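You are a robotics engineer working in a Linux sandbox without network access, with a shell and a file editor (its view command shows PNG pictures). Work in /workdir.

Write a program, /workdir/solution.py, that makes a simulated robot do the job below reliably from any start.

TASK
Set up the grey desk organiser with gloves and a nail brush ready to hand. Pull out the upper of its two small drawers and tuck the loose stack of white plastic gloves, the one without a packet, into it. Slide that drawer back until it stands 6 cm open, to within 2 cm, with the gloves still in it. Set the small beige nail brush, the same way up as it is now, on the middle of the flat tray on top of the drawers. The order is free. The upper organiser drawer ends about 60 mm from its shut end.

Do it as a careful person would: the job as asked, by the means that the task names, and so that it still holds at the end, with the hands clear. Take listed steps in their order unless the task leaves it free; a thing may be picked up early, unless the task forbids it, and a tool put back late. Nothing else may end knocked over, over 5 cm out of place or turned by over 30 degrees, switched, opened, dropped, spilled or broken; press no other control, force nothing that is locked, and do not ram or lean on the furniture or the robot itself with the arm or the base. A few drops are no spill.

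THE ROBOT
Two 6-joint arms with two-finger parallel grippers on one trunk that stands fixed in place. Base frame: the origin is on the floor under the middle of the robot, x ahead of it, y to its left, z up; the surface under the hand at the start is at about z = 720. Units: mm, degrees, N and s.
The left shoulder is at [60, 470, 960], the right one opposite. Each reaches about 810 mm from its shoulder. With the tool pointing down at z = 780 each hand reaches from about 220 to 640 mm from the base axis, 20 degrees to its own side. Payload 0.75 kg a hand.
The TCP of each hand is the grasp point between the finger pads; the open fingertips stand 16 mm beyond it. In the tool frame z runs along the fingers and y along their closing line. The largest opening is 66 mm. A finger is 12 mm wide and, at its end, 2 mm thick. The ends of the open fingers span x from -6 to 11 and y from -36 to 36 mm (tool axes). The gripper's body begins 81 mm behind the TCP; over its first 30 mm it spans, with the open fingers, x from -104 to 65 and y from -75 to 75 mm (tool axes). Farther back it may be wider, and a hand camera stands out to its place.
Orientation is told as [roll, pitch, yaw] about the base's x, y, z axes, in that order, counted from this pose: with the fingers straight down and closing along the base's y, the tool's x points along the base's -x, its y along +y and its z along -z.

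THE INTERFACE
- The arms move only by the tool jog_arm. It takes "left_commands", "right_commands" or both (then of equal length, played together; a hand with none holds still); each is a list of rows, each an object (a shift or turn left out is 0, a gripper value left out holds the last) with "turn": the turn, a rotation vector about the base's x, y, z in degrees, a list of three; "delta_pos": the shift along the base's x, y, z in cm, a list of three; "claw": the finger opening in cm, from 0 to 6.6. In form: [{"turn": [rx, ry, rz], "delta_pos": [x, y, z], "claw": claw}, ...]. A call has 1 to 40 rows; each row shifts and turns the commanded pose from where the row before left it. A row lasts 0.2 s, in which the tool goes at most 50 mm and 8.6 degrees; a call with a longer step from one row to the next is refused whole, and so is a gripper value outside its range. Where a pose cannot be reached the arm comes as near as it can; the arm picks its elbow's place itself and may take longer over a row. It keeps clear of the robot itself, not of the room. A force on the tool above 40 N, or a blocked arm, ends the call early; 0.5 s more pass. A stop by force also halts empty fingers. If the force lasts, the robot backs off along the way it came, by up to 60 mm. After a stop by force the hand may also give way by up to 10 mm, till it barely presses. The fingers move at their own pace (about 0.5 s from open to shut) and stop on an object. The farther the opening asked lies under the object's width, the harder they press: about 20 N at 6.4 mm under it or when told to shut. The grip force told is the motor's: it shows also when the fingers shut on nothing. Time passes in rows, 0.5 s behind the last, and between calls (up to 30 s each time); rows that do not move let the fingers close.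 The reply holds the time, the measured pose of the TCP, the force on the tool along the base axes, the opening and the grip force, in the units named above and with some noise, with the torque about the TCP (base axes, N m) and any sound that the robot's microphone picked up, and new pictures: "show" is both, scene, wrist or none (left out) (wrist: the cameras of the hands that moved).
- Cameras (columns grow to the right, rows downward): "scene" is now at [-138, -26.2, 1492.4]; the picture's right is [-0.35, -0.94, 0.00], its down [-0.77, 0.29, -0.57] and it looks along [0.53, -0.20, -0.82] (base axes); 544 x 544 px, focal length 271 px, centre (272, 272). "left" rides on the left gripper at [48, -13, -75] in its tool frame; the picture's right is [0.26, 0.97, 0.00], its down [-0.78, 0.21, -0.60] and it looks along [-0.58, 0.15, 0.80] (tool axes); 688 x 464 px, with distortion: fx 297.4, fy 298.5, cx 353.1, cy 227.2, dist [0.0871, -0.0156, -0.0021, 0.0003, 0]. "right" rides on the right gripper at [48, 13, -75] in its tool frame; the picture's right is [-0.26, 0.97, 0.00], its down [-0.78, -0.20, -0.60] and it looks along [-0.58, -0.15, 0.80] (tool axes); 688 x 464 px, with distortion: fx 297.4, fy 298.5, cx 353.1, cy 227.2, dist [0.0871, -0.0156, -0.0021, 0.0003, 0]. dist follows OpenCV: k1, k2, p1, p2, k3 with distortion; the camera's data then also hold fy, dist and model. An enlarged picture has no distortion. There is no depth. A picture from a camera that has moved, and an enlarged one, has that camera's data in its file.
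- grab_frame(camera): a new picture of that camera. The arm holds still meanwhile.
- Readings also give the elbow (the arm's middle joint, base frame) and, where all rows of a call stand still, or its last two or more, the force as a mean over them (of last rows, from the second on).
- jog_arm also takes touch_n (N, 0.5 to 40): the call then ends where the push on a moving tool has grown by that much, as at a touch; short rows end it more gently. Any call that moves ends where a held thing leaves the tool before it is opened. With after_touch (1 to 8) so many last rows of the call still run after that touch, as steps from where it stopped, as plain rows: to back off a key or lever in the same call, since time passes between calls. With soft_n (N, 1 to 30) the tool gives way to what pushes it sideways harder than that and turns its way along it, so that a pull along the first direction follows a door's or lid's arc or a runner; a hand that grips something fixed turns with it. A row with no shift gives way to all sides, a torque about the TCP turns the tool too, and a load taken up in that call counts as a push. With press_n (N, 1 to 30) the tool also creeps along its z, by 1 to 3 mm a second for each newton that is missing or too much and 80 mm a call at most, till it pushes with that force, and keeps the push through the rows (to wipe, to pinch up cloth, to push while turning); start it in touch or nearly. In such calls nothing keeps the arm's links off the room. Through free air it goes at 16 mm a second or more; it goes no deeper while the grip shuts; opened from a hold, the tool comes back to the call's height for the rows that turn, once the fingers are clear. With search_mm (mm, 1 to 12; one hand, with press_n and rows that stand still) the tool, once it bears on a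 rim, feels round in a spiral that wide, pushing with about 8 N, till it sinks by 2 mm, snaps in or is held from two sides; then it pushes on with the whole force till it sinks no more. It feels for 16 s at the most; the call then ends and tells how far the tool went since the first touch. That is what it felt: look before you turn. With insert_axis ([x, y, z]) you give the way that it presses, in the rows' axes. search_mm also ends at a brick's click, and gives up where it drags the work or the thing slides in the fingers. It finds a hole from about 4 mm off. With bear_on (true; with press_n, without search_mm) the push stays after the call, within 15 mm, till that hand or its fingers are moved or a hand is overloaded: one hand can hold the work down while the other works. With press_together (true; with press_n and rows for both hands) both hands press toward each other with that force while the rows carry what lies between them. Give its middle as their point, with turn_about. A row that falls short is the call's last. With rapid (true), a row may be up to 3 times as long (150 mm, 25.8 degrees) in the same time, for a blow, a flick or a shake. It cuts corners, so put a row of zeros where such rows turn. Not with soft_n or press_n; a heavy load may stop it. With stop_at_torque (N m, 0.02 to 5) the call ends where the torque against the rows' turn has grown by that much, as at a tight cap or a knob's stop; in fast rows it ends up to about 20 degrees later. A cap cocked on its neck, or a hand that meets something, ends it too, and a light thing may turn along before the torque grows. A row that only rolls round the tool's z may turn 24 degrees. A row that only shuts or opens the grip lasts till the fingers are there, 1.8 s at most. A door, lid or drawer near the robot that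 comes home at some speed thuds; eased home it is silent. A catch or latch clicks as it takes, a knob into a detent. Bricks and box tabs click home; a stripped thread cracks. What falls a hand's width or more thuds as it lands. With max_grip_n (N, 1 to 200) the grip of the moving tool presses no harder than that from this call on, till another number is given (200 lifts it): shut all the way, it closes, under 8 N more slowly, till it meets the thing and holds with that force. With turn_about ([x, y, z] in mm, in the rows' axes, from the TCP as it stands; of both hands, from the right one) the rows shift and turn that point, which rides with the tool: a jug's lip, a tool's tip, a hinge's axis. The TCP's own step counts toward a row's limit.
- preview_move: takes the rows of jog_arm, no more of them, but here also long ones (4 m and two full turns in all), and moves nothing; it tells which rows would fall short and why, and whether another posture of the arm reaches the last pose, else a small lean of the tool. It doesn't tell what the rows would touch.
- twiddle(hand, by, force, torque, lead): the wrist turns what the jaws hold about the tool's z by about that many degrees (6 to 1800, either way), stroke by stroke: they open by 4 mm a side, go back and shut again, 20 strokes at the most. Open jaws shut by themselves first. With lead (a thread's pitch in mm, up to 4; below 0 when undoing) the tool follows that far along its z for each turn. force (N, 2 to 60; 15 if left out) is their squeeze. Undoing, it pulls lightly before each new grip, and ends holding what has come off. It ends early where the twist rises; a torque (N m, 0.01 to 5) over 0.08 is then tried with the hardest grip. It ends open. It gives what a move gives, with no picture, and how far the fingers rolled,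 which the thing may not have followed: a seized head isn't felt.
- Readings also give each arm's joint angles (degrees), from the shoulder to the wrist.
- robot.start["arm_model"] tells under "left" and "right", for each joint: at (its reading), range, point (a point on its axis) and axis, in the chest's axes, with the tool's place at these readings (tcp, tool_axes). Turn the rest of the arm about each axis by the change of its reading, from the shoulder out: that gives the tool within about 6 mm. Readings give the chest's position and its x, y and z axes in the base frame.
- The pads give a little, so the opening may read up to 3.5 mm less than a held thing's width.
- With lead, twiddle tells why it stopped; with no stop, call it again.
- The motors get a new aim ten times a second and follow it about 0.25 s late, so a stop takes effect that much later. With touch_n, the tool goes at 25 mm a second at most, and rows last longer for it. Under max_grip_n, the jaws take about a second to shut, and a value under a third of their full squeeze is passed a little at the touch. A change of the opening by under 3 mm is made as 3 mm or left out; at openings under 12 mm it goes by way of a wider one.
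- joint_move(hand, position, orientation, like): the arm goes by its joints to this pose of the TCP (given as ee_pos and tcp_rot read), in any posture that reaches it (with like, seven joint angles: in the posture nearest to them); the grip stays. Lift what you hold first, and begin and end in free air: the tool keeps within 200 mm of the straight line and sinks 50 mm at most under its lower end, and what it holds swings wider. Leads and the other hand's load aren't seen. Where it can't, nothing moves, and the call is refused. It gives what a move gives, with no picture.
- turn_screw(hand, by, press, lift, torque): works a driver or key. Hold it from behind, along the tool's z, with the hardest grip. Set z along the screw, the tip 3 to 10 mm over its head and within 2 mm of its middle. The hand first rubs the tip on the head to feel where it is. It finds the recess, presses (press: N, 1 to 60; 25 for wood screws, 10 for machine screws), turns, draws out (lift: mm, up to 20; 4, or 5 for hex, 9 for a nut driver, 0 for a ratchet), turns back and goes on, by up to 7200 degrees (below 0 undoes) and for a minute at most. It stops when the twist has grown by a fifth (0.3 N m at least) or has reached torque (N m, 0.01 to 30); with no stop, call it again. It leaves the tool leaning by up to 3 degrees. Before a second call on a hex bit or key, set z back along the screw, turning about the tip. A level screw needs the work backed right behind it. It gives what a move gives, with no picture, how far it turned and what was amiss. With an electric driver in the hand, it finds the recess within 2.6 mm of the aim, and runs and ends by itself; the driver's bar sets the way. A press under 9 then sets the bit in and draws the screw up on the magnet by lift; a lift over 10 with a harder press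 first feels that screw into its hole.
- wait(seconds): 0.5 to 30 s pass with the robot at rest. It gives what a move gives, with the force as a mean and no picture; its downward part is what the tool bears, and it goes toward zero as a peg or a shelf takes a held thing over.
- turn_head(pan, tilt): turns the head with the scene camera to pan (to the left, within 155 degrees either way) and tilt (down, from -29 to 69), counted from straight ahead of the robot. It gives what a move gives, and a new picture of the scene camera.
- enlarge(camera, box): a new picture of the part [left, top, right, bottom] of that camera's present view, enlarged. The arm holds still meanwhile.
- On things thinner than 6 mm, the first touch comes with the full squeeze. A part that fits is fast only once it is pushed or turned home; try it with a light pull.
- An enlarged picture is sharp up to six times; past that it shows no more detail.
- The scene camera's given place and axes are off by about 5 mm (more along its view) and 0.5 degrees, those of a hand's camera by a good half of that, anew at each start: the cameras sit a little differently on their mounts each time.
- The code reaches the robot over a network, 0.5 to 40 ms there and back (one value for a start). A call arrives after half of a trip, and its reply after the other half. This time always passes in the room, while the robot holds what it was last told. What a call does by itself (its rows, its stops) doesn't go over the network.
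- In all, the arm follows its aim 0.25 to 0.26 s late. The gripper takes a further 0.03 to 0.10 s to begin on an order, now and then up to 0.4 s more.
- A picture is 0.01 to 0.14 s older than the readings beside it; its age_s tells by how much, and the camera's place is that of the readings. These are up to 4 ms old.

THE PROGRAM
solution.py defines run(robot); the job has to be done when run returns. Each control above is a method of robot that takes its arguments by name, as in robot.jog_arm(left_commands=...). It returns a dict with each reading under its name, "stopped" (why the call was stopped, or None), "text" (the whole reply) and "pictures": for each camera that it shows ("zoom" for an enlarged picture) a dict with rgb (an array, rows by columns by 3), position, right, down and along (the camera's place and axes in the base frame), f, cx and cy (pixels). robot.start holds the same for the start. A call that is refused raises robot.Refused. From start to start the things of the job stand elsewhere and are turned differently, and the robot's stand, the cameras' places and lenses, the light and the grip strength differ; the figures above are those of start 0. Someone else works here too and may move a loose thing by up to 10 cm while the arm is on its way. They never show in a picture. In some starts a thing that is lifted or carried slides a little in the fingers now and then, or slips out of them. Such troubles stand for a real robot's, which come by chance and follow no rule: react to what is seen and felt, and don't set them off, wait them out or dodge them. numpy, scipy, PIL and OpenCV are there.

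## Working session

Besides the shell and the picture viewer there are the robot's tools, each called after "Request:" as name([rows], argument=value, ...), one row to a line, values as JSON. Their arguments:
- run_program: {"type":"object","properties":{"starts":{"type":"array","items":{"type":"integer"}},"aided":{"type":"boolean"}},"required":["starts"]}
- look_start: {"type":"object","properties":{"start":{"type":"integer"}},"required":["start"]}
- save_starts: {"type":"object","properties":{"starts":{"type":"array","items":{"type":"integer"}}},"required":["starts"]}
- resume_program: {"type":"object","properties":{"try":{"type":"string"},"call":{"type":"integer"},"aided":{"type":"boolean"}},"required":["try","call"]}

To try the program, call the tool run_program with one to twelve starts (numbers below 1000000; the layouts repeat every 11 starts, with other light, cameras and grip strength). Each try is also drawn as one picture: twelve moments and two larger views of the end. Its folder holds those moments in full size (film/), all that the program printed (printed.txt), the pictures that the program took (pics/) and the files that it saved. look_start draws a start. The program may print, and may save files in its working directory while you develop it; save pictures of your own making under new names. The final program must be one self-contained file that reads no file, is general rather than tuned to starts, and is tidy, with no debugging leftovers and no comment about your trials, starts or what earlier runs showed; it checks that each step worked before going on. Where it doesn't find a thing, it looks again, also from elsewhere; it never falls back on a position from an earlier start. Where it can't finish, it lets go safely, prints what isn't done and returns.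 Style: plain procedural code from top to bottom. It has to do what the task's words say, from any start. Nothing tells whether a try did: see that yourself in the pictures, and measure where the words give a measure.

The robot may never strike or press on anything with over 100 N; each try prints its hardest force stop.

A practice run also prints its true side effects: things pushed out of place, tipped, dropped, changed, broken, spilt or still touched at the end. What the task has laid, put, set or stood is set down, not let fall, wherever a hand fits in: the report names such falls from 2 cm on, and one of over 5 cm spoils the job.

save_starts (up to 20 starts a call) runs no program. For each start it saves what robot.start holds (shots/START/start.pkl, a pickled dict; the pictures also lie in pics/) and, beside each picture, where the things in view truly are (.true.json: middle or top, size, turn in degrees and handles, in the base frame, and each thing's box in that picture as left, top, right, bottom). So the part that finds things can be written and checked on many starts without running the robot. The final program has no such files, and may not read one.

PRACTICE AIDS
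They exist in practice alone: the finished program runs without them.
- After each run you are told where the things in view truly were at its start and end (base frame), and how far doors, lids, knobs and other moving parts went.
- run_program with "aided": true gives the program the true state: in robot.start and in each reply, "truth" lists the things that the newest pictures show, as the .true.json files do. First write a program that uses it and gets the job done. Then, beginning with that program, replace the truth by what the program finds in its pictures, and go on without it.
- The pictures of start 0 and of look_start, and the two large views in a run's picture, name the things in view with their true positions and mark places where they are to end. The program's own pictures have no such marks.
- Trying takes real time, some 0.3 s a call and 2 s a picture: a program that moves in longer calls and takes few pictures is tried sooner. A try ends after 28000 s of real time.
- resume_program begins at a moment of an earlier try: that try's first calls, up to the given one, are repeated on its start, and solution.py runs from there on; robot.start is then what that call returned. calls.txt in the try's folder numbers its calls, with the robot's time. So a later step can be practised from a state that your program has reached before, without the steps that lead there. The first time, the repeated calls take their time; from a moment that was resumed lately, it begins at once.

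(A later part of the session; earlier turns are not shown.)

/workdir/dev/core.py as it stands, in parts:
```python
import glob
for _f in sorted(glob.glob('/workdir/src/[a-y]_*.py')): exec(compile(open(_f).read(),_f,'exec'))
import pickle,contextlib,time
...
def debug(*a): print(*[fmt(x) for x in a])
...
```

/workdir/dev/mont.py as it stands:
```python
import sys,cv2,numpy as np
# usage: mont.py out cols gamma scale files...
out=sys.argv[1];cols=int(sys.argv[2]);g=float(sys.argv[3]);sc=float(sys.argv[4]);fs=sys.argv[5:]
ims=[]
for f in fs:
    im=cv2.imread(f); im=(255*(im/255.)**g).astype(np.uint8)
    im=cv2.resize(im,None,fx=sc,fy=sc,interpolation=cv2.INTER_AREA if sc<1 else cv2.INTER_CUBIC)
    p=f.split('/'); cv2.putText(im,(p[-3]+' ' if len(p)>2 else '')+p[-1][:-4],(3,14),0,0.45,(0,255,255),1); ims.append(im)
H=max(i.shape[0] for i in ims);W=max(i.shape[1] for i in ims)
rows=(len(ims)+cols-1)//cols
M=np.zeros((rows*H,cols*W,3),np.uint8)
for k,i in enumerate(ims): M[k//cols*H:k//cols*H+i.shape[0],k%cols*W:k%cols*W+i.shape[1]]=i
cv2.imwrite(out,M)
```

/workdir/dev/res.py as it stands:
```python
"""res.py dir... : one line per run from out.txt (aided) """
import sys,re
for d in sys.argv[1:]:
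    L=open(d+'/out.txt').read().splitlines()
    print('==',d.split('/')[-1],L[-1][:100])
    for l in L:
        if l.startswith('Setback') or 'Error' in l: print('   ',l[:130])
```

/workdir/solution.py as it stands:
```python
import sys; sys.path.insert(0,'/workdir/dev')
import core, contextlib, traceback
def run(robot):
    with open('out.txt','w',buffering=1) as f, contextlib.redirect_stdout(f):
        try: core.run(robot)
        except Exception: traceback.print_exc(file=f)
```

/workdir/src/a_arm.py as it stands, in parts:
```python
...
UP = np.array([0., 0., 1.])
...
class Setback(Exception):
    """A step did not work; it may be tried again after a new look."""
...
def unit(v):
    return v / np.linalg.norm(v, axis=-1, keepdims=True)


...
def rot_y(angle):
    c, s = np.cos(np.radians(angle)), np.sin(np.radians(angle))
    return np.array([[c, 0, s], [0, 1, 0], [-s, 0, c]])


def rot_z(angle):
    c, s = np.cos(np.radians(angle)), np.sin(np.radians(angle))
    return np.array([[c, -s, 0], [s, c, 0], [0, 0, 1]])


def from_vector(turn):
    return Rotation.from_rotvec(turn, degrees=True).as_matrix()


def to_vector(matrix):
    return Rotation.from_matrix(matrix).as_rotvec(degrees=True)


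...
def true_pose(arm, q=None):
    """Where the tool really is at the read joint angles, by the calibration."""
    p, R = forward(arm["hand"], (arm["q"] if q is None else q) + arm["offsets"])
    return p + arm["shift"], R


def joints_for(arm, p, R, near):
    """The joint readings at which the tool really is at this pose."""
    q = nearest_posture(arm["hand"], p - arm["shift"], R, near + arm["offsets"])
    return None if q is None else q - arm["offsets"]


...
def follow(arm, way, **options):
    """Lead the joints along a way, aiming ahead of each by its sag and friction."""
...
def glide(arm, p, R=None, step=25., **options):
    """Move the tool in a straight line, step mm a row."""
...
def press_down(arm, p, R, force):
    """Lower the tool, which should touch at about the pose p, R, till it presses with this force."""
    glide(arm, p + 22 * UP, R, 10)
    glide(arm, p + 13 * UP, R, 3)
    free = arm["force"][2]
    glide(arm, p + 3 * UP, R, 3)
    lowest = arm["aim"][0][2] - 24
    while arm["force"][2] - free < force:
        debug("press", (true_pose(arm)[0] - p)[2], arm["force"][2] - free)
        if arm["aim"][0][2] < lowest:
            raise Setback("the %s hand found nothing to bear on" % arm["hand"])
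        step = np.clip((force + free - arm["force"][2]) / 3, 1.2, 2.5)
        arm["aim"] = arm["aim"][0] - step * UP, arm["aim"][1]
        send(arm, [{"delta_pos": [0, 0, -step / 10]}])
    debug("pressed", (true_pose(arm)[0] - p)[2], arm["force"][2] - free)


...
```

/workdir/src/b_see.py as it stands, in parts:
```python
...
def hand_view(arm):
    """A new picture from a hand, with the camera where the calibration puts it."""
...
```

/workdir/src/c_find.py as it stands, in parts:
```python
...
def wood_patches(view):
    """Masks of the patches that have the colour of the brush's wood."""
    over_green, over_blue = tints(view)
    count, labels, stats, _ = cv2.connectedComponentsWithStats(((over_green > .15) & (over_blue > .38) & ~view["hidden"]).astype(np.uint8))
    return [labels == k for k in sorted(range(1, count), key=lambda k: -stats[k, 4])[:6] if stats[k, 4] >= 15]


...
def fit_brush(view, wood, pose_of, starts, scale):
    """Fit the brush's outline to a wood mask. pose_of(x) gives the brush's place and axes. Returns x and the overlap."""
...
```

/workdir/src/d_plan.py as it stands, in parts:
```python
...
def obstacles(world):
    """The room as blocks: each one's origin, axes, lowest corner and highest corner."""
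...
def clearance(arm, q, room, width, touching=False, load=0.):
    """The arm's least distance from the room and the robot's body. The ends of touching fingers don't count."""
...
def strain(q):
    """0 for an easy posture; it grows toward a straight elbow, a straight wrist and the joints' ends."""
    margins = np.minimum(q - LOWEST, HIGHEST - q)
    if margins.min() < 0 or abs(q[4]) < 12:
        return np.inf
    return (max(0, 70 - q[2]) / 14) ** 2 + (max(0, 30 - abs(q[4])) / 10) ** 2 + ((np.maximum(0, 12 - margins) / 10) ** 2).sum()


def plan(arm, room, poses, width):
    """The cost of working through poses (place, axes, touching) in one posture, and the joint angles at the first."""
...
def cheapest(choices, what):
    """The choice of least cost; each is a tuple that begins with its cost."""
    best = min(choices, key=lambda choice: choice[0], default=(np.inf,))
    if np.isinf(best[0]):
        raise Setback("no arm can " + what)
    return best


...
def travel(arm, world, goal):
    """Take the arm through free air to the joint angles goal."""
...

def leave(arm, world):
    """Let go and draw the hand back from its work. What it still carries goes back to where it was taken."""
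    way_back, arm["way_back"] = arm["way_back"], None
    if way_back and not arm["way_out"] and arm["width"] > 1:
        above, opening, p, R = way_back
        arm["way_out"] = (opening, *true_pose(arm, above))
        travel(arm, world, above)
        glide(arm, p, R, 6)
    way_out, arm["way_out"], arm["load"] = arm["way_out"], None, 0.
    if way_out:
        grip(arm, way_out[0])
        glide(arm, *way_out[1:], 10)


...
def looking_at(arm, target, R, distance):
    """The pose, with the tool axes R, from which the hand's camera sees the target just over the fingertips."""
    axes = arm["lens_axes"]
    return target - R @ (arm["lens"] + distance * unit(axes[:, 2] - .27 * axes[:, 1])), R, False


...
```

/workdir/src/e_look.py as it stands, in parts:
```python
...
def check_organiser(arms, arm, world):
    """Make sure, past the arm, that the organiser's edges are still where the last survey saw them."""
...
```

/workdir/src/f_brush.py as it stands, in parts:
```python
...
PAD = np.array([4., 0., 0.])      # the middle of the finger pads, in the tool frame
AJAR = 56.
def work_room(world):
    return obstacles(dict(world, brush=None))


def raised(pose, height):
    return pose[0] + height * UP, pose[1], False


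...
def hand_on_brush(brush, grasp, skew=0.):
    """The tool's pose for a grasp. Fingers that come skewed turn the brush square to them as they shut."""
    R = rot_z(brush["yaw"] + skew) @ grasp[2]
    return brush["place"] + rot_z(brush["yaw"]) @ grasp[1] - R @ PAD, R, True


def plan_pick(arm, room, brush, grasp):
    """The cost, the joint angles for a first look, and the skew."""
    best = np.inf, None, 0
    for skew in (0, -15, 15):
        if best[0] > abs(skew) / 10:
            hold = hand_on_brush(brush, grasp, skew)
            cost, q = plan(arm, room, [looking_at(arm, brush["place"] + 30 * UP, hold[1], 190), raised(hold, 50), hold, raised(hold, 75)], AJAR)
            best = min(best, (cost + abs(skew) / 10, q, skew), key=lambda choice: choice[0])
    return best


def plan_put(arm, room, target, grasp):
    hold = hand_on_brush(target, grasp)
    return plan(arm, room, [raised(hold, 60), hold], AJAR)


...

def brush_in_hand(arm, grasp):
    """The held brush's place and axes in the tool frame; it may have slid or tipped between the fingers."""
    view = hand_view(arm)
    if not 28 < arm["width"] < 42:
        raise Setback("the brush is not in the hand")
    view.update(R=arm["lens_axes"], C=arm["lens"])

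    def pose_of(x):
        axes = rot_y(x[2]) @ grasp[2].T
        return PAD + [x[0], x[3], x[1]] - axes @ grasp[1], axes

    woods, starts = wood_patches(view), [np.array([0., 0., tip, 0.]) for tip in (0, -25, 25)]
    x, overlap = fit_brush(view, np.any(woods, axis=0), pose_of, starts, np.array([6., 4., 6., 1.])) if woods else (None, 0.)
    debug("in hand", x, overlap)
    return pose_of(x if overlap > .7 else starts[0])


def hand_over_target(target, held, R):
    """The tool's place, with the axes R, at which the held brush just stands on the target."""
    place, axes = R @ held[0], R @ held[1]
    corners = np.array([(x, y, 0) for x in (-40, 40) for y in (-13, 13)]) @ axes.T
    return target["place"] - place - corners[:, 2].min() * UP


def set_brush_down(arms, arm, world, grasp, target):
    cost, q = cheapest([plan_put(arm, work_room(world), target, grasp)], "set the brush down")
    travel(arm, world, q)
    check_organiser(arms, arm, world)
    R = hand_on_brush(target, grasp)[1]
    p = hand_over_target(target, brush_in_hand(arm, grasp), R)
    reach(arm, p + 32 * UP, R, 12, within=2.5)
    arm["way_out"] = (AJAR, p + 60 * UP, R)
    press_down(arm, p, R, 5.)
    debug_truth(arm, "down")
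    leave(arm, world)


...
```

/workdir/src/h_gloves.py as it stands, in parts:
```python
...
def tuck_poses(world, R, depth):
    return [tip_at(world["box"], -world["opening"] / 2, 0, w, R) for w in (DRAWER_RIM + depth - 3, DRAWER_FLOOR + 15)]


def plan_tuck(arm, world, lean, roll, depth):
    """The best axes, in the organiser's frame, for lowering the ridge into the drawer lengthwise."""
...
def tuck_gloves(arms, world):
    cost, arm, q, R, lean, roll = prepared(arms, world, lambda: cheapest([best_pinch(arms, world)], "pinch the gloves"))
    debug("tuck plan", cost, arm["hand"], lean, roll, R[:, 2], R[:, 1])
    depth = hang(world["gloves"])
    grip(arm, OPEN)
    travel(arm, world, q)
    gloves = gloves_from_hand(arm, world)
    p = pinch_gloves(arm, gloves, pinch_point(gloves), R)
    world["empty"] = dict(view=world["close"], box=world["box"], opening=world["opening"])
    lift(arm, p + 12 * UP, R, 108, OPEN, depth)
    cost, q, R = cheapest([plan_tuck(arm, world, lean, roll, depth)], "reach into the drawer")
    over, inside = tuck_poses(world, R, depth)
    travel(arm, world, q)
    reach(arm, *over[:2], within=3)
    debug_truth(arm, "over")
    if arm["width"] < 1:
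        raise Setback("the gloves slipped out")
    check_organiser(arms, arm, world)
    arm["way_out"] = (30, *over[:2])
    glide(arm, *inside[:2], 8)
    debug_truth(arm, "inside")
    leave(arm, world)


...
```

Request:
run_program(starts=[59,60,63,64,65,66,67,69,70,71], aided=true)

```text
start 59: the program ran to its end; ended at 219 s after 169 calls; force stops 0; side effects: none; picture: runs/035_start59/film.png
truly, at the start (base frame, mm): upper organiser drawer middle [545.0, -211.0, 789.0], slid to 0.0 (shut 0.0, open 145.0); loose stack of plastic gloves middle [279.0, -393.0, 723.0], its own corners [[222.0, -326.0, 722.0], [220.0, -459.0, 723.0], [359.0, -449.0, 723.0], [339.0, -318.0, 722.0]], 100% lying open; nail brush middle [474.0, -49.0, 737.0], turned 95.0 degrees; top tray of the organiser top [550.0, -211.0, 826.0], turned -90.0 degrees; lower organiser drawer middle [545.0, -211.0, 739.0], slid to 0.0 (shut 0.0, open 145.0); desk organiser middle [550.0, -299.0, 776.0], turned -90.0 degrees
truly, at the end (base frame, mm): upper organiser drawer middle [493.0, -211.0, 789.0], slid to 54.9 (shut 0.0, open 145.0); loose stack of plastic gloves middle [477.0, -205.0, 791.0], its own corners [[526.0, -167.0, 782.0], [543.0, -192.0, 782.0], [409.0, -177.0, 804.0], [430.0, -207.0, 782.0]], 67% lying open; upper drawer top [494.0, -211.0, 778.0], turned -90.0 degrees; nail brush middle [554.0, -210.0, 843.0], turned 1.0 degrees; top tray of the organiser top [553.0, -211.0, 826.0], turned -90.0 degrees
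truly, parts that move: upper organiser drawer slides from 0 (shut) to 145 (open) mm: 0 at the start, 0 to 144.1 on the way, 54.9 at the end; lower organiser drawer slides from 0 (shut) to 145 (open) mm: 0 at the start, 0 to 0.4 on the way, 0.4 at the end

start 60: the program ran to its end; ended at 217 s after 167 calls; force stops 0; side effects: none; picture: runs/035_start60/film.png
truly, at the start (base frame, mm): upper organiser drawer middle [595.0, -189.0, 789.0], slid to 0.0 (shut 0.0, open 145.0); loose stack of plastic gloves middle [329.0, -393.0, 723.0], its own corners [[272.0, -326.0, 722.0], [270.0, -459.0, 723.0], [409.0, -449.0, 723.0], [389.0, -318.0, 722.0]], 100% lying open; nail brush middle [456.0, 75.0, 737.0], turned -81.0 degrees; top tray of the organiser top [600.0, -189.0, 826.0], turned -90.0 degrees; lower organiser drawer middle [595.0, -189.0, 739.0], slid to 0.0 (shut 0.0, open 145.0); packet of large gloves middle [511.0, 292.0, 723.0], its own corners [[397.0, 200.0, 721.0], [513.0, 205.0, 720.0], [513.0, 380.0, 720.0], [399.0, 384.0, 726.0]], 75% lying open
truly, at the end (base frame, mm): upper organiser drawer middle [535.0, -190.0, 789.0], slid to 58.7 (shut 0.0, open 145.0); loose stack of plastic gloves middle [523.0, -184.0, 791.0], its own corners [[557.0, -145.0, 795.0], [575.0, -145.0, 788.0], [451.0, -191.0, 804.0], [458.0, -146.0, 792.0]], 75% lying open; upper drawer top [536.0, -190.0, 778.0], turned -90.0 degrees; nail brush middle [596.0, -190.0, 843.0], turned -177.0 degrees; top tray of the organiser top [599.0, -189.0, 826.0], turned -90.0 degrees
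truly, parts that move: upper organiser drawer slides from 0 (shut) to 145 (open) mm: 0 at the start, 0 to 145 on the way, 58.7 at the end; lower organiser drawer slides from 0 (shut) to 145 (open) mm: 0 at the start, 0 to 0.1 on the way, 0.1 at the end

start 63: the program ran to its end; ended at 231 s after 172 calls; force stops 0; side effects: none; picture: runs/035_start63/film.png
truly, at the start (base frame, mm): upper organiser drawer middle [545.0, -139.0, 789.0], slid to 0.0 (shut 0.0, open 145.0); loose stack of plastic gloves middle [279.0, -343.0, 723.0], its own corners [[222.0, -276.0, 722.0], [219.0, -409.0, 723.0], [359.0, -399.0, 723.0], [339.0, -268.0, 722.0]], 100% lying open; nail brush middle [275.0, -73.0, 737.0], turned -4.0 degrees; top tray of the organiser top [550.0, -139.0, 826.0], turned -90.0 degrees; lower organiser drawer middle [545.0, -139.0, 739.0], slid to 0.0 (shut 0.0, open 145.0); desk organiser middle [550.0, -227.0, 776.0], turned -90.0 degrees; packet of large gloves middle [461.0, 342.0, 723.0], its own corners [[348.0, 249.0, 721.0], [463.0, 255.0, 720.0], [463.0, 430.0, 720.0], [349.0, 434.0, 726.0]], 75% lying open
truly, at the end (base frame, mm): upper organiser drawer middle [492.0, -139.0, 789.0], slid to 56.0 (shut 0.0, open 145.0); loose stack of plastic gloves middle [482.0, -138.0, 791.0], its own corners [[537.0, -124.0, 782.0], [531.0, -94.0, 783.0], [409.0, -138.0, 792.0], [432.0, -106.0, 783.0]], 69% lying open; upper drawer top [493.0, -139.0, 778.0], turned -90.0 degrees; nail brush middle [554.0, -141.0, 843.0], turned 180.0 degrees; top tray of the organiser top [553.0, -139.0, 826.0], turned -90.0 degrees
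truly, parts that move: upper organiser drawer slides from 0 (shut) to 145 (open) mm: 0 at the start, 0 to 139.2 on the way, 56 at the end; lower organiser drawer slides from 0 (shut) to 145 (open) mm: 0 at the start, 0 to 0.5 on the way, 0.5 at the end

start 64: the program ran to its end; ended at 253 s after 193 calls; force stops 0; side effects: none; picture: runs/035_start64/film.png
truly, at the start (base frame, mm): upper organiser drawer middle [545.0, 44.0, 789.0], slid to 0.0 (shut 0.0, open 145.0); loose stack of plastic gloves middle [279.0, -293.0, 723.0], its own corners [[222.0, -226.0, 722.0], [220.0, -359.0, 723.0], [359.0, -349.0, 723.0], [339.0, -218.0, 722.0]], 100% lying open; nail brush middle [269.0, 247.0, 737.0], turned 175.0 degrees; top tray of the organiser top [550.0, 44.0, 826.0], turned -90.0 degrees; desk organiser middle [550.0, -44.0, 776.0], turned -90.0 degrees; lower organiser drawer middle [545.0, 44.0, 739.0], slid to 0.0 (shut 0.0, open 145.0); packet of large gloves middle [461.0, 392.0, 723.0], its own corners [[347.0, 300.0, 721.0], [463.0, 305.0, 720.0], [463.0, 480.0, 720.0], [349.0, 484.0, 726.0]], 75% lying open
truly, at the end (base frame, mm): upper organiser drawer middle [485.0, 44.0, 789.0], slid to 61.7 (shut 0.0, open 145.0); loose stack of plastic gloves middle [480.0, 54.0, 797.0], its own corners [[507.0, 14.0, 786.0], [490.0, 93.0, 835.0], [423.0, 46.0, 782.0], [429.0, 80.0, 792.0]], 56% lying open; upper drawer top [486.0, 44.0, 778.0], turned -90.0 degrees; nail brush middle [552.0, 45.0, 843.0], turned -24.0 degrees; top tray of the organiser top [551.0, 44.0, 826.0], turned -90.0 degrees
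truly, parts that move: upper organiser drawer slides from 0 (shut) to 145 (open) mm: 0 at the start, 0 to 145 on the way, 61.7 at the end; lower organiser drawer slides from 0 (shut) to 145 (open) mm: 0 at the start, 0 to 0.2 on the way, 0.2 at the end

start 65: the program ran to its end; ended at 225 s after 172 calls; force stops 0; side effects: none; picture: runs/035_start65/film.png
truly, at the start (base frame, mm): upper organiser drawer middle [545.0, -17.0, 789.0], slid to 0.0 (shut 0.0, open 145.0); loose stack of plastic gloves middle [279.0, -343.0, 723.0], its own corners [[222.0, -276.0, 722.0], [220.0, -409.0, 723.0], [359.0, -399.0, 723.0], [339.0, -268.0, 722.0]], 100% lying open; nail brush middle [240.0, 20.0, 737.0], turned 154.0 degrees; top tray of the organiser top [550.0, -17.0, 826.0], turned -90.0 degrees; lower organiser drawer middle [545.0, -17.0, 739.0], slid to 0.0 (shut 0.0, open 145.0); desk organiser middle [550.0, -105.0, 776.0], turned -90.0 degrees; packet of large gloves middle [461.0, 342.0, 723.0], its own corners [[347.0, 250.0, 721.0], [463.0, 255.0, 720.0], [463.0, 430.0, 720.0], [349.0, 434.0, 726.0]], 75% lying open
truly, at the end (base frame, mm): upper organiser drawer middle [487.0, -18.0, 789.0], slid to 58.6 (shut 0.0, open 145.0); loose stack of plastic gloves middle [476.0, -14.0, 790.0], its own corners [[530.0, 27.0, 795.0], [532.0, 22.0, 790.0], [403.0, 4.0, 803.0], [413.0, 26.0, 797.0]], 76% lying open; upper drawer top [488.0, -18.0, 778.0], turned -90.0 degrees; nail brush middle [553.0, -18.0, 843.0], turned 24.0 degrees; top tray of the organiser top [551.0, -18.0, 826.0], turned -90.0 degrees
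truly, parts that move: upper organiser drawer slides from 0 (shut) to 145 (open) mm: 0 at the start, 0 to 145 on the way, 58.6 at the end; lower organiser drawer slides from 0 (shut) to 145 (open) mm: 0 at the start, 0 to 0.5 on the way, 0.5 at the end

start 66: the program ran to its end; ended at 310 s after 215 calls; force stops 0; side effects: none; picture: runs/035_start66/film.png
truly, at the start (base frame, mm): upper organiser drawer middle [545.0, -163.0, 789.0], slid to 0.0 (shut 0.0, open 145.0); loose stack of plastic gloves middle [279.0, -293.0, 723.0], its own corners [[222.0, -226.0, 722.0], [219.0, -359.0, 723.0], [359.0, -349.0, 723.0], [339.0, -218.0, 722.0]], 100% lying open; nail brush middle [415.0, 83.0, 737.0], turned 172.0 degrees; top tray of the organiser top [550.0, -163.0, 826.0], turned -90.0 degrees; desk organiser middle [550.0, -251.0, 776.0], turned -90.0 degrees; lower organiser drawer middle [545.0, -163.0, 739.0], slid to 0.0 (shut 0.0, open 145.0)
truly, at the end (base frame, mm): upper organiser drawer middle [487.0, -163.0, 789.0], slid to 58.2 (shut 0.0, open 145.0); loose stack of plastic gloves middle [476.0, -166.0, 788.0], its own corners [[528.0, -208.0, 782.0], [539.0, -125.0, 782.0], [403.0, -132.0, 782.0], [411.0, -200.0, 782.0]], 78% lying open; upper drawer top [488.0, -163.0, 778.0], turned -90.0 degrees; nail brush middle [554.0, -163.0, 843.0], turned 0.0 degrees; top tray of the organiser top [550.0, -163.0, 826.0], turned -90.0 degrees
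truly, parts that move: upper organiser drawer slides from 0 (shut) to 145 (open) mm: 0 at the start, 0 to 141.3 on the way, 58.2 at the end; lower organiser drawer slides from 0 (shut) to 145 (open) mm: 0 at the start, 0 to 0.1 on the way, 0.1 at the end

start 67: the program ran to its end; ended at 309 s after 235 calls; force stops 0; side effects: none; picture: runs/035_start67/film.png
truly, at the start (base frame, mm): upper organiser drawer middle [642.0, 138.0, 789.0], slid to 0.0 (shut 0.0, open 145.0); loose stack of plastic gloves middle [329.0, -143.0, 723.0], its own corners [[272.0, -76.0, 722.0], [270.0, -209.0, 723.0], [409.0, -199.0, 723.0], [389.0, -68.0, 722.0]], 100% lying open; nail brush middle [365.0, 195.0, 737.0], turned -160.0 degrees; top tray of the organiser top [647.0, 138.0, 826.0], turned -90.0 degrees
truly, at the end (base frame, mm): upper organiser drawer middle [575.0, 138.0, 789.0], slid to 66.8 (shut 0.0, open 145.0); loose stack of plastic gloves middle [556.0, 133.0, 790.0], its own corners [[521.0, 94.0, 807.0], [494.0, 111.0, 788.0], [624.0, 101.0, 787.0], [605.0, 142.0, 782.0]], 66% lying open; upper drawer top [576.0, 138.0, 778.0], turned -90.0 degrees; nail brush middle [646.0, 138.0, 843.0], turned -11.0 degrees; top tray of the organiser top [647.0, 138.0, 826.0], turned -90.0 degrees
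truly, parts that move: upper organiser drawer slides from 0 (shut) to 145 (open) mm: 0 at the start, 0 to 145 on the way, 66.8 at the end; lower organiser drawer slides from 0 (shut) to 145 (open) mm: 0 at the start, 0 to 0.1 on the way, 0.1 at the end

start 69: the program ran to its end; ended at 313 s after 227 calls; force stops 0; side effects: none; picture: runs/035_start69/film.png
truly, at the start (base frame, mm): upper organiser drawer middle [545.0, -15.0, 789.0], slid to 0.0 (shut 0.0, open 145.0); loose stack of plastic gloves middle [279.0, -393.0, 723.0], its own corners [[222.0, -326.0, 722.0], [220.0, -459.0, 723.0], [359.0, -449.0, 723.0], [339.0, -318.0, 722.0]], 100% lying open; nail brush middle [245.0, 206.0, 737.0], turned -19.0 degrees; top tray of the organiser top [550.0, -15.0, 826.0], turned -90.0 degrees; packet of large gloves middle [461.0, 292.0, 723.0], its own corners [[347.0, 200.0, 721.0], [463.0, 205.0, 720.0], [463.0, 380.0, 720.0], [349.0, 384.0, 726.0]], 75% lying open; lower organiser drawer middle [545.0, -15.0, 739.0], slid to 0.0 (shut 0.0, open 145.0); desk organiser middle [550.0, -103.0, 776.0], turned -90.0 degrees
truly, at the end (base frame, mm): upper organiser drawer middle [486.0, -15.0, 789.0], slid to 60.5 (shut 0.0, open 145.0); loose stack of plastic gloves middle [471.0, -10.0, 791.0], its own corners [[528.0, -25.0, 782.0], [532.0, 16.0, 794.0], [405.0, -19.0, 816.0], [412.0, -44.0, 782.0]], 76% lying open; upper drawer top [487.0, -15.0, 778.0], turned -90.0 degrees; nail brush middle [552.0, -14.0, 843.0], turned 156.0 degrees; top tray of the organiser top [552.0, -15.0, 826.0], turned -90.0 degrees
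truly, parts that move: upper organiser drawer slides from 0 (shut) to 145 (open) mm: 0 at the start, 0 to 143.8 on the way, 60.5 at the end; lower organiser drawer slides from 0 (shut) to 145 (open) mm: 0 at the start, 0 to 0.1 on the way, 0.1 at the end

start 70: the program ran to its end; ended at 225 s after 171 calls; force stops 0; side effects: none; picture: runs/035_start70/film.png
truly, at the start (base frame, mm): upper organiser drawer middle [545.0, -211.0, 789.0], slid to 0.0 (shut 0.0, open 145.0); loose stack of plastic gloves middle [279.0, -393.0, 723.0], its own corners [[222.0, -326.0, 722.0], [220.0, -459.0, 723.0], [359.0, -449.0, 723.0], [339.0, -318.0, 722.0]], 100% lying open; nail brush middle [474.0, -49.0, 737.0], turned 95.0 degrees; top tray of the organiser top [550.0, -211.0, 826.0], turned -90.0 degrees; desk organiser middle [550.0, -299.0, 776.0], turned -90.0 degrees; lower organiser drawer middle [545.0, -211.0, 739.0], slid to 0.0 (shut 0.0, open 145.0); packet of large gloves middle [461.0, 292.0, 723.0], its own corners [[347.0, 200.0, 721.0], [463.0, 205.0, 720.0], [463.0, 380.0, 720.0], [349.0, 384.0, 726.0]], 75% lying open
truly, at the end (base frame, mm): upper organiser drawer middle [489.0, -211.0, 789.0], slid to 56.6 (shut 0.0, open 145.0); loose stack of plastic gloves middle [479.0, -214.0, 791.0], its own corners [[511.0, -255.0, 793.0], [527.0, -167.0, 786.0], [405.0, -211.0, 782.0], [423.0, -220.0, 787.0]], 72% lying open; upper drawer top [490.0, -211.0, 778.0], turned -90.0 degrees; nail brush middle [553.0, -212.0, 843.0], turned -1.0 degrees; top tray of the organiser top [550.0, -211.0, 826.0], turned -90.0 degrees
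truly, parts that move: upper organiser drawer slides from 0 (shut) to 145 (open) mm: 0 at the start, 0 to 144 on the way, 56.6 at the end; lower organiser drawer slides from 0 (shut) to 145 (open) mm: 0 at the start, 0 to 0.3 on the way, 0.3 at the end

start 71: the program ran to its end; ended at 234 s after 182 calls; force stops 0; side effects: none; picture: runs/035_start71/film.png
truly, at the start (base frame, mm): upper organiser drawer middle [595.0, -189.0, 789.0], slid to 0.0 (shut 0.0, open 145.0); loose stack of plastic gloves middle [329.0, -393.0, 723.0], its own corners [[272.0, -326.0, 722.0], [270.0, -459.0, 723.0], [409.0, -449.0, 723.0], [389.0, -318.0, 722.0]], 100% lying open; nail brush middle [456.0, 75.0, 737.0], turned -81.0 degrees; top tray of the organiser top [600.0, -189.0, 826.0], turned -90.0 degrees; desk organiser middle [600.0, -277.0, 776.0], turned -90.0 degrees; lower organiser drawer middle [595.0, -189.0, 739.0], slid to 0.0 (shut 0.0, open 145.0)
truly, at the end (base frame, mm): upper organiser drawer middle [540.0, -190.0, 789.0], slid to 57.7 (shut 0.0, open 145.0); loose stack of plastic gloves middle [528.0, -196.0, 790.0], its own corners [[591.0, -162.0, 782.0], [587.0, -165.0, 785.0], [456.0, -199.0, 785.0], [476.0, -145.0, 783.0]], 74% lying open; upper drawer top [541.0, -190.0, 778.0], turned -90.0 degrees; nail brush middle [608.0, -193.0, 843.0], turned 179.0 degrees; top tray of the organiser top [602.0, -190.0, 826.0], turned -90.0 degrees
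truly, parts that move: upper organiser drawer slides from 0 (shut) to 145 (open) mm: 0 at the start, 0 to 140.9 on the way, 57.7 at the end; lower organiser drawer slides from 0 (shut) to 145 (open) mm: 0 at the start, 0 to 0 on the way, 0 at the end
```

```bash
cd /workdir; python dev/res.py runs/035_*; grep -h "pressed" runs/035_*/out.txt | tr '\n' ';'; echo; grep -h "in hand" runs/035_*/out.txt; grep -h -A1 "^down" runs/035_*/out.txt | grep -o "nail ([^)]*)"
```

```text
== 035_start59 Done.
== 035_start60 Done.
== 035_start63 Done.
== 035_start64 Done.
== 035_start65 Done.
== 035_start66 Done.
== 035_start67 Done.
== 035_start69 Done.
    Setback: the left arm was stopped: stopped in row 8 (left hand): the held thing left the tool; the commanded pose is now the measu
    Setback: the brush is not where it was
== 035_start70 Done.
== 035_start71 Done.
    Setback: the right hand found nothing to bear on
pressed -1.87 6.20;pressed 1.76 12.30;pressed -6.45 5.40;pressed 2.88 10.50;pressed -1.58 5.70;pressed 3.74 12.60;pressed 1.59 6.10;pressed 3.25 11.00;pressed -7.04 5.80;pressed 3.12 10.30;pressed 1.16 5.30;pressed -1.84 5.20;pressed 0.37 9.80;pressed -0.76 6.80;pressed 1.54 10.80;pressed 2.91 9.00;pressed -2.20 5.40;pressed 2.81 16.30;pressed -1.51 5.10;pressed 0.51 11.40;pressed 1.85 12.80;
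in hand [-3.4,3.8,-0.,-1.2] 0.97
in hand [-3.8,3.7,8.3,-1.4] 0.99
in hand [0.9,2.6,2.,-0.3] 0.98
in hand [0.4,-3.1,-0.1,0.2] 0.98
in hand [-5.,2.8,4.2,-1.4] 0.98
in hand [0.8,-0.5,1.4,0.1] 0.99
in hand [-2.6,4.,0.3,-0.5] 0.97
in hand [0.1,-1.8,-1.6,0.1] 0.99
in hand [-1.1,-2.1,1.9,0.6] 0.99
in hand [1.,5.8,-1.8,-0.4] 0.98
in hand [3.1,9.1,-11.6,-0.4] 0.98
nail ([552,-210,843] 1.00 0)
nail ([597,-189,843] -178.00 1)
nail ([552,-141,843] -180.00 0)
nail ([551,45,843] -25.00 1)
nail ([552,-18,843] 24.00 0)
nail ([297,14,737] 120.00 0)
nail ([553,-162,843] 0.00 0)
nail ([646,139,843] -11.00 1)
nail ([551,-14,843] 156.00 0)
nail ([552,-211,844] 0.00 1)
```

```bash
cd /workdir; cat > dev/build.py <<'E'
import glob,re
head='''"""Put the nail brush on the organiser's tray and the loose gloves into its upper drawer, and leave that drawer 6 cm open.

The head camera finds the things. Each arm is calibrated on views of the organiser before it works, and
every step is followed by a new look that decides the next one. Units: mm, degrees, N.
"""
'''
text=''.join(open(f).read() for f in sorted(glob.glob('/workdir/src/[a-y]_*.py')))
text=''.join(l for l in text.splitlines(True) if not re.match(r'\s*debug\w*\(',l))
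text=re.sub(r'\n{4,}','\n\n\n',text)
assert 'debug' not in text
open('/workdir/solution.py','w').write(head+text)
print(len(text.splitlines()),'lines')
E
python dev/build.py; python -m pyflakes solution.py 2>&1 | head; python -c "import solution"
```

```text
1736 lines
python3.13: No module named pyflakes
```

```bash
cd /workdir; grep -v "^calibrated\|^fit" runs/035_start71/out.txt | cut -c1-200 | sed -n 3,28p; echo; grep -v "^calibrated\|^fit\|^press" runs/035_start69/out.txt | cut -c1-200 | sed -n 3,22p
```

```text
brush plan 4.42 right [-22.,0.,25.] [0.59,0.,-0.81] {place:[589.2,-180.,826.] yaw:0.16 cost:0.00}
brush from hand {place:[444.,83.9,720.] yaw:98.88 overlap:0.97} {place:[446.2,80.5,720.] yaw:97.76 overlap:0.95}
brush from hand {place:[444.,83.1,720.] yaw:99.48 overlap:0.97} {place:[444.,83.9,720.] yaw:98.88 overlap:0.97}
gripped tip [449.5,71.6,734.3] w 35.10 F [0.,0.1,4.5] q [46.,62.,56.,37.,37.,114.]
    T desk ([600,-277,776] -90.00) upper(0.00) nail ([463,80,738] -97.00 1) loose([329,-393,723] 726.00 [272,-326,722,270,-459,723,409,-449,723,389,-318,722])
organiser share 49 1.07
organiser share 228 0.98
in hand [3.1,9.1,-11.6,-0.4] 0.98
press 0.76 -1.10
press -0.33 -0.30
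press -2.24 0.60
press -2.43 -0.20
press -2.53 0.60
press -2.92 1.30
press -3.21 2.50
press -4.81 0.90
press -5.11 1.30
press -6.70 2.70
press -7.20 2.00
press -8.50 1.40
press -11.49 1.10
press -11.99 1.50
press -13.29 1.80
press -14.59 2.40
press -14.89 3.50
press -14.89 4.30

brush plan 3.88 left [-22.,0.,25.] [0.59,0.,-0.81] {place:[543.,-7.8,826.] yaw:-23.79 cost:0.92}
brush from hand {place:[237.6,211.9,720.] yaw:161.63 overlap:0.98} {place:[236.9,213.7,720.] yaw:161.37 overlap:0.98}
brush from hand {place:[238.,211.7,720.] yaw:161.56 overlap:0.97} {place:[237.6,211.9,720.] yaw:161.63 overlap:0.98}
gripped tip [250.8,206.8,734.6] w 34.80 F [-8.4,9.8,6.9] q [45.,44.,97.,15.,72.,18.]
    T desk ([550,-103,776] -90.00) upper(0.00) nail ([245,206,737] -19.00 0) loose([279,-393,723] 726.00 [222,-326,722,220,-459,723,359,-449,723,339,-318,722])
Setback: the left arm was stopped: stopped in row 8 (left hand): the held thing left the tool; the commanded pose is now the measured one
WORLD [451.5,-8.,720.] 0.06 op 0.00 brush ([-203.5,216.1,0.] 164.06 0.98) gloves ([285.8,-387.2,723.] 17619.73 -88.44) False
    t 70.9 upper(0.00) nail ([256,200,737] -16.00 0) loose([279,-393,723] 726.00 [222,-326,722,220,-459,723,359,-449,723,339,-318,722])
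brush plan 4.01 left [-22.,0.,25.] [0.74,0.,-0.67] {place:[543.5,-7.9,826.] yaw:-11.94 cost:0.23}
brush from hand None {place:[247.7,207.9,720.] yaw:164.06 overlap:0.98}
Setback: the brush is not where it was
WORLD [451.2,-7.9,720.] 0.09 op 0.00 brush ([-203.1,216.2,0.] 164.07 0.97) gloves ([285.8,-387.2,723.] 17612.77 -88.42) False
    t 87.1 upper(0.00) nail ([256,200,737] -16.00 0) loose([279,-393,723] 726.00 [222,-326,722,220,-459,723,359,-449,723,339,-318,722])
brush plan 4.30 left [-22.,0.,25.] [0.59,0.,-0.81] {place:[543.2,-7.8,826.] yaw:-23.91 cost:0.92}
brush from hand {place:[247.6,206.6,720.] yaw:-15.67 overlap:0.98} {place:[247.7,208.,720.] yaw:164.07 overlap:0.97}
brush from hand {place:[247.9,207.,720.] yaw:163.86 overlap:0.95} {place:[247.6,206.6,720.] yaw:164.33 overlap:0.98}
gripped tip [260.9,202.5,733.9] w 34.80 F [-3.8,4.4,6.7] q [44.,45.,94.,-164.,-75.,-161.]
    T desk ([550,-103,776] -90.00) upper(0.00) nail ([256,200,737] -16.00 0) loose([279,-393,723] 726.00 [222,-326,722,220,-459,723,359,-449,723,339,-318,722])
swing refused [45.9,37.3,81.5,-117.5,-40.2,-152.5] [50.5,36.4,53.9,-21.2,47.2,-142.6]
organiser share 64 1.02
```

```bash
cd /workdir; awk '$2>70 && $2<90' runs/035_start69/calls.txt | tr '\n' ';'; ls runs/035_start69/pics/ | grep png | sed -n 12,26p | tr '\n' ' '; echo; ls runs/035_start71/pics/ | grep png | sed -n 10,22p | tr '\n' ' '
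```

```text
49 70.9 s wait;50 73.5 s jog_arm;51 75.2 s joint_move;52 77.0 s joint_move;53 78.0 s wait;54 78.1 s grab_frame;55 79.9 s joint_move;56 81.6 s joint_move;57 82.6 s turn_head;58 82.7 s enlarge;59 85.8 s enlarge;60 86.0 s enlarge;61 87.1 s wait;62 88.4 s jog_arm;035_left.png 041_left.png 045_left.png 049_left.png 054_scene.png 055_zoom.png 056_zoom.png 057_zoom.png 064_left.png 068_scene.png 069_zoom.png 070_zoom.png 071_zoom.png 082_left.png 086_left.png 
024_right.png 028_right.png 031_right.png 039_right.png 042_right.png 047_right.png 056_zoom.png 058_right.png 092_scene.png 093_zoom.png 094_zoom.png 095_zoom.png 107_right.png 
```

```bash
cd /workdir; python dev/mont.py /tmp/m.png 2 0.7 0.9 runs/035_start69/pics/064_left.png runs/035_start71/pics/058_right.png runs/035_start71/pics/056_zoom.png runs/035_start71/pics/042_right.png
```

```text
(no output)
```

View /tmp/m.png

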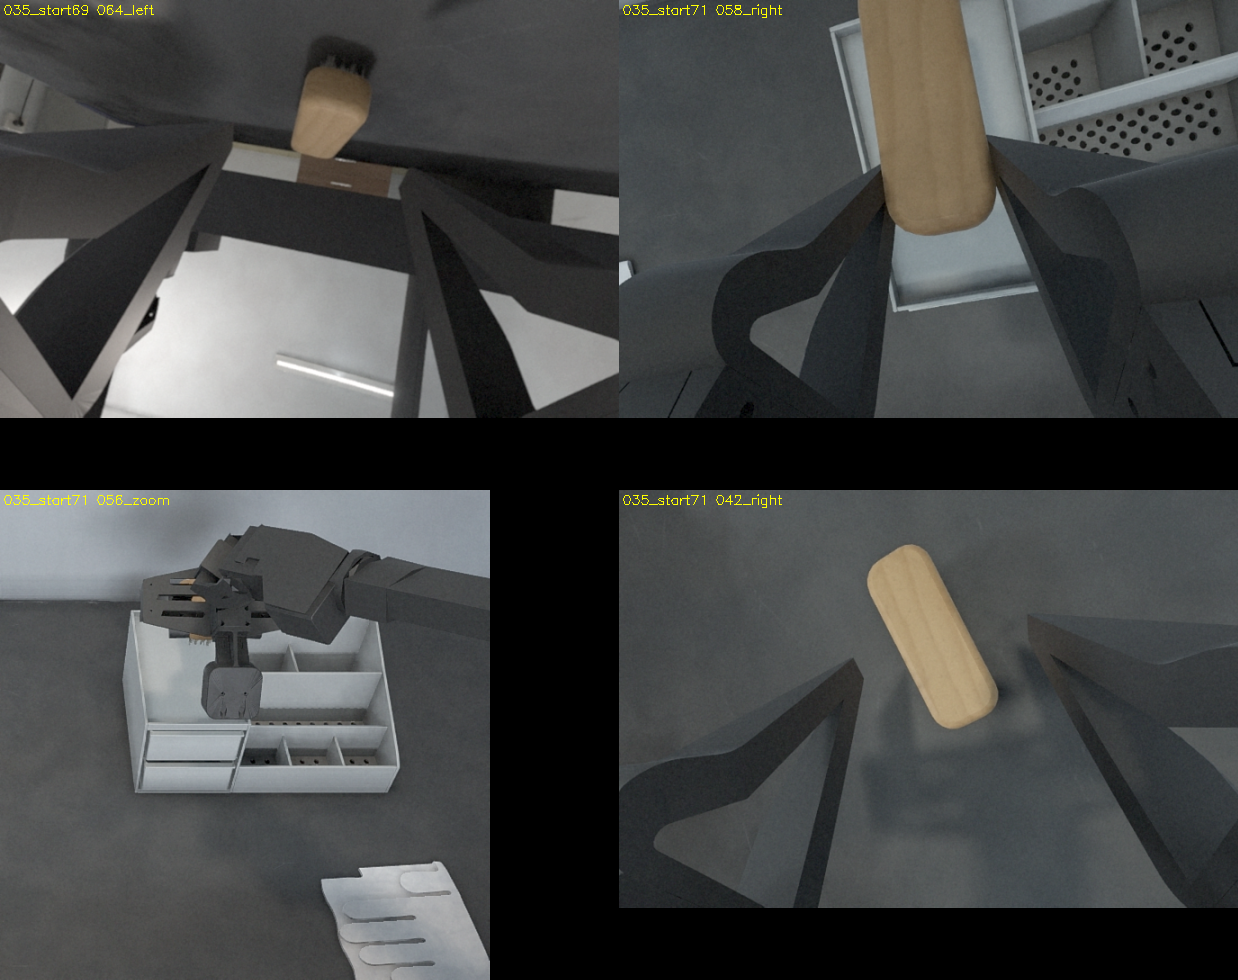

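```bash
cd /workdir; cat > dev/ends.py <<'E'
"""ends.py dir... : the last organiser zoom of each run, cropped"""
import sys,glob,json,cv2,numpy as np
T=[]
for d in sys.argv[1:]:
    sc=sorted(glob.glob(d+'/pics/*_scene.png'))[-1]
    f=[z for z in sorted(glob.glob(d+'/pics/*_zoom.png')) if z>sc]
    im=cv2.imread(f[0] if f else sc); h,w=im.shape[:2]
    im=cv2.resize(im[int(h*.18):int(h*.82),int(w*.18):int(w*.66)],(258,344),interpolation=cv2.INTER_AREA)
    im=(255*(im/max(np.percentile(im,99.5),1)).clip(0,1)**.9).astype(np.uint8)
    cv2.putText(im,d.split('/')[-1],(3,14),0,.5,(0,255,255),1); T.append(im)
n=5 if len(T)<=10 else 6
while len(T)%n: T.append(0*T[0])
cv2.imwrite('/tmp/m.png',np.vstack([np.hstack(T[i:i+n]) for i in range(0,len(T),n)]))
E
python dev/ends.py runs/035_*
```

```text
(no output)
```

View /tmp/m.png

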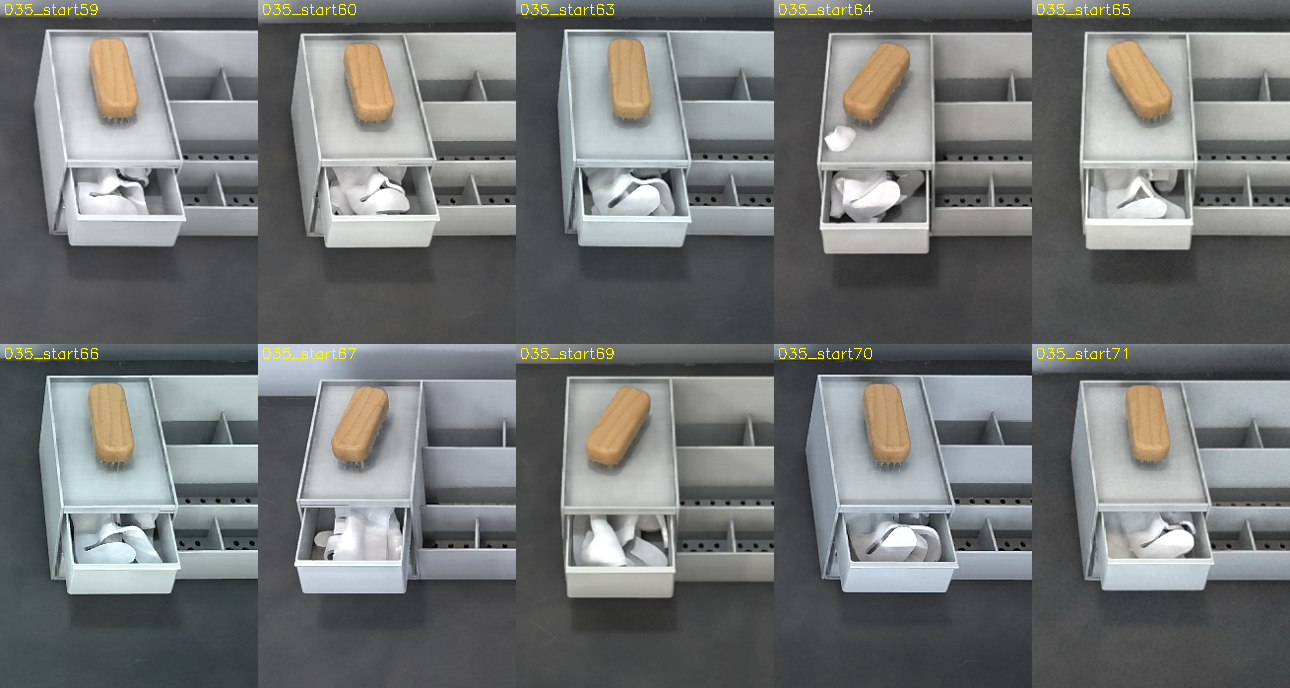

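```bash
cd /workdir; python - <<'E'
def sub(p,a,b,n=1):
    s=open(p).read(); assert s.count(a)>=1,(p,a); open(p,'w').write(s.replace(a,b) if n==0 else s.replace(a,b,n))
sub('src/a_arm.py','lowest = arm["aim"][0][2] - 24','lowest = arm["aim"][0][2] - 30')
sub('src/d_plan.py','''def leave(arm, world):''','''def level_way(arm, world, goal):
    """Joint angles along straight lines, up and over, to the joint angles goal, with the load kept level; None if there is no such way."""
    room, (p0, R0), (p, R) = obstacles(world), true_pose(arm), true_pose(arm, goal)
    wanted = min(20., *(clearance(arm, q, room, arm["width"], load=arm["load"]) - 2 for q in (arm["q"], goal)))
    short = to_vector(R @ R0.T)
    for turn in (short, short - 360 * unit(short + 1e-6)):
        for share in (.7, .35, .02):
            corners = np.array([p0, [*(p0 + share * (p - p0))[:2], max(p0[2], p[2])], p])
            lengths = np.cumsum(np.linalg.norm(np.diff(corners, axis=0, prepend=[p0]), axis=1))
            way = [arm["q"]]
            for t in np.linspace(0, 1, int(max(lengths[-1] / 20, np.linalg.norm(turn) / 6)) + 2)[1:]:
                place = np.array([np.interp(t * lengths[-1], lengths, column) for column in corners.T])
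                q = joints_for(arm, place, from_vector(t * turn) @ R0, way[-1])
                if q is None or np.abs(q - way[-1]).max() > 20 or np.isinf(strain(q)) or clearance(arm, q, room, arm["width"], load=arm["load"]) < wanted:
                    break
                way.append(q)
            if np.abs(way[-1] - goal).max() < .1:
                return way[1:]


def carry(arm, world, goal):
    """Take the arm and its load to the joint angles goal."""
    way, arm["goal"] = level_way(arm, world, goal), goal
    debug("level way", way and len(way))
    if way:
        follow(arm, way)
    else:
        travel(arm, world, goal)


def leave(arm, world):''')
sub('src/d_plan.py','''        travel(arm, world, above)
''','''        carry(arm, world, above)
''')
sub('src/f_brush.py','''            cost, q = plan(arm, room, [looking_at(arm, brush["place"] + 30 * UP, hold[1], 190), raised(hold, 50), hold, raised(hold, 75)], AJAR)
            best = min(best, (cost + abs(skew) / 10, q, skew), key=lambda choice: choice[0])
''','''            cost, q = plan(arm, room, [looking_at(arm, brush["place"] + 30 * UP, hold[1], 190), raised(hold, 50), hold, raised(hold, 75)], AJAR)
            level_gaze = max(0, (hold[1] @ arm["lens_axes"][:, 2])[2] + .5)
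            best = min(best, (cost + abs(skew) / 10 + 20 * level_gaze ** 2, q, skew), key=lambda choice: choice[0])
''')
s=open('src/f_brush.py').read()
a=s.index('def brush_in_hand'); b=s.index('def hand_over_target')
s=s[:a]+'''def held_pose(grasp, slide):
    """The brush's place and axes in the tool frame, once it has slid (along x, along z, tipped, along y) from a grasp."""
    axes = rot_y(slide[2]) @ grasp[2].T
    return PAD + [slide[0], slide[3], slide[1]] - axes @ grasp[1], axes


def seen_slide(arm, grasp):
    """How far the held brush seems to have slid between the fingers; None where the picture doesn't tell."""
    view = hand_view(arm)
    if not 28 < arm["width"] < 42:
        raise Setback("the brush is not in the hand")
    view.update(R=arm["lens_axes"], C=arm["lens"])
    woods, starts = wood_patches(view), [np.array([0., 0., tip, 0.]) for tip in (0, -25, 25)]
    if woods:
        slide, overlap = fit_brush(view, np.any(woods, axis=0), lambda x: held_pose(grasp, x), starts, np.array([6., 4., 6., 1.]))
        debug("in hand", slide, overlap)
        return slide if overlap > .7 else None


'''+s[b:]
s=s.replace('''def set_brush_down(arms, arm, world, grasp, target):
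    cost, q = cheapest([plan_put(arm, work_room(world), target, grasp)], "set the brush down")
    travel(arm, world, q)
    check_organiser(arms, arm, world)
    R = hand_on_brush(target, grasp)[1]
    p = hand_over_target(target, brush_in_hand(arm, grasp), R)
''','''def set_brush_down(arms, arm, world, grasp, target, at_first):
    carry(arm, world, cheapest([plan_put(arm, work_room(world), target, grasp)], "set the brush down")[1])
    check_organiser(arms, arm, world)
    R, now = hand_on_brush(target, grasp)[1], seen_slide(arm, grasp)
    p = hand_over_target(target, held_pose(grasp, np.zeros(4) if now is None or at_first is None else now - at_first), R)
''')
s=s.replace('''    if not 28 < arm["width"] < 42:
        raise Setback("the fingers missed the brush")
    world["brush"] = None
''','''    at_first = seen_slide(arm, grasp)
    world["brush"] = None
''').replace("set_brush_down(arms, arm, world, grasp, target)\n","set_brush_down(arms, arm, world, grasp, target, at_first)\n")
open('src/f_brush.py','w').write(s)
sub('src/h_gloves.py','''    cost, q, R = cheapest([plan_tuck(arm, world, lean, roll, depth)], "reach into the drawer")
    over, inside = tuck_poses(world, R, depth)
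    travel(arm, world, q)
''','''    fold_side = 0 if gloves["fold"] is None else rot_z(gloves["fold"])[:, 0] @ R[:, 1]
    cost, q, R = cheapest([plan_tuck(arm, world, lean, roll, depth)], "reach into the drawer")
    over, inside = tuck_poses(world, R, depth)
    aside = 15 * fold_side * R[1, 1] * world["box"]["axes"][:, 1]      # draws the long, free ends in over the rim
    carry(arm, world, q)
''')
sub('src/h_gloves.py','''    arm["way_out"] = (30, *over[:2])
    glide(arm, *inside[:2], 8)
''','''    arm["way_out"] = (24, over[0] + aside, over[1])
    glide(arm, *inside[:2], 8)
    glide(arm, inside[0] + aside, inside[1], 4)
''')
E
cat dev/t5.py; grep -A1 "at drawer" runs/035_start64/out.txt | cut -c1-100
```

```text
from lay import *
import core
class Stop(Exception): pass
def stop(*a): raise Stop
core.grip=stop
core.learn_arm=lambda arms,arm,w: arm['sightings'].append(1)
_d=core.debug
def dbg(*a):
    global LAST; LAST=a; _d(*a)
core.debug=dbg
for k in range(11):
    world,arms,G,D=layout(k); box=world['box']; v=make_view(D['scene']); v['hidden']=plate_mask(v); world['scene']=v; world.update(missed_lips=0,tucked=False)
    world['gloves']=gloves_in(v,world) or gloves_in(D['wrist'][0],world)
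    print('layout',k)
    def do(f,*a):
        t=time.time()
        try: f(*a)
        except Stop: pass
        except Setback as e: print('SETBACK',e)
        if time.time()-t>1.5: print('    %.1fs'%(time.time()-t))
    c,a,g,t=plan_brush(arms,world); debug('  brush',c,a['hand'],g[2][:,2],g[2][2,0],g[1],plan_pick(a,work_room(world),world['brush'],g)[::2],t)
    if t['place'][2]<800:
        world['brush']=t; c,a,g,t=plan_brush(arms,world); debug('  brush',c,a['hand'],g[2][:,2],g[2][2,0],g[1],plan_pick(a,work_room(world),world['brush'],g)[::2],t)
    world['brush']=t
    for op in (0,50,141):
        world['opening']=op; do(move_gloves,None,arms,world)
        if k in (1,6,7) and op==0:
            g=world['gloves']; d=LAST[-1]; g.update(place=g['place']+d,outline=g['outline']+d[:2],area=17000,fold=-135 if k==6 else g['fold']); do(move_gloves,None,arms,world)
    do(move_drawer,arms,world,60)
at drawer 0.74 [] None
WORLD [454.,49.6,720.] 0.52 op 144.00 brush ([93.8,1.3,106.] 156.02 0.95) gloves None True
--
at drawer 0.78 [119] None
WORLD [453.8,49.5,720.] 0.44 op 61.00 brush ([94.,1.4,106.] 156.06 0.95) gloves None True
```

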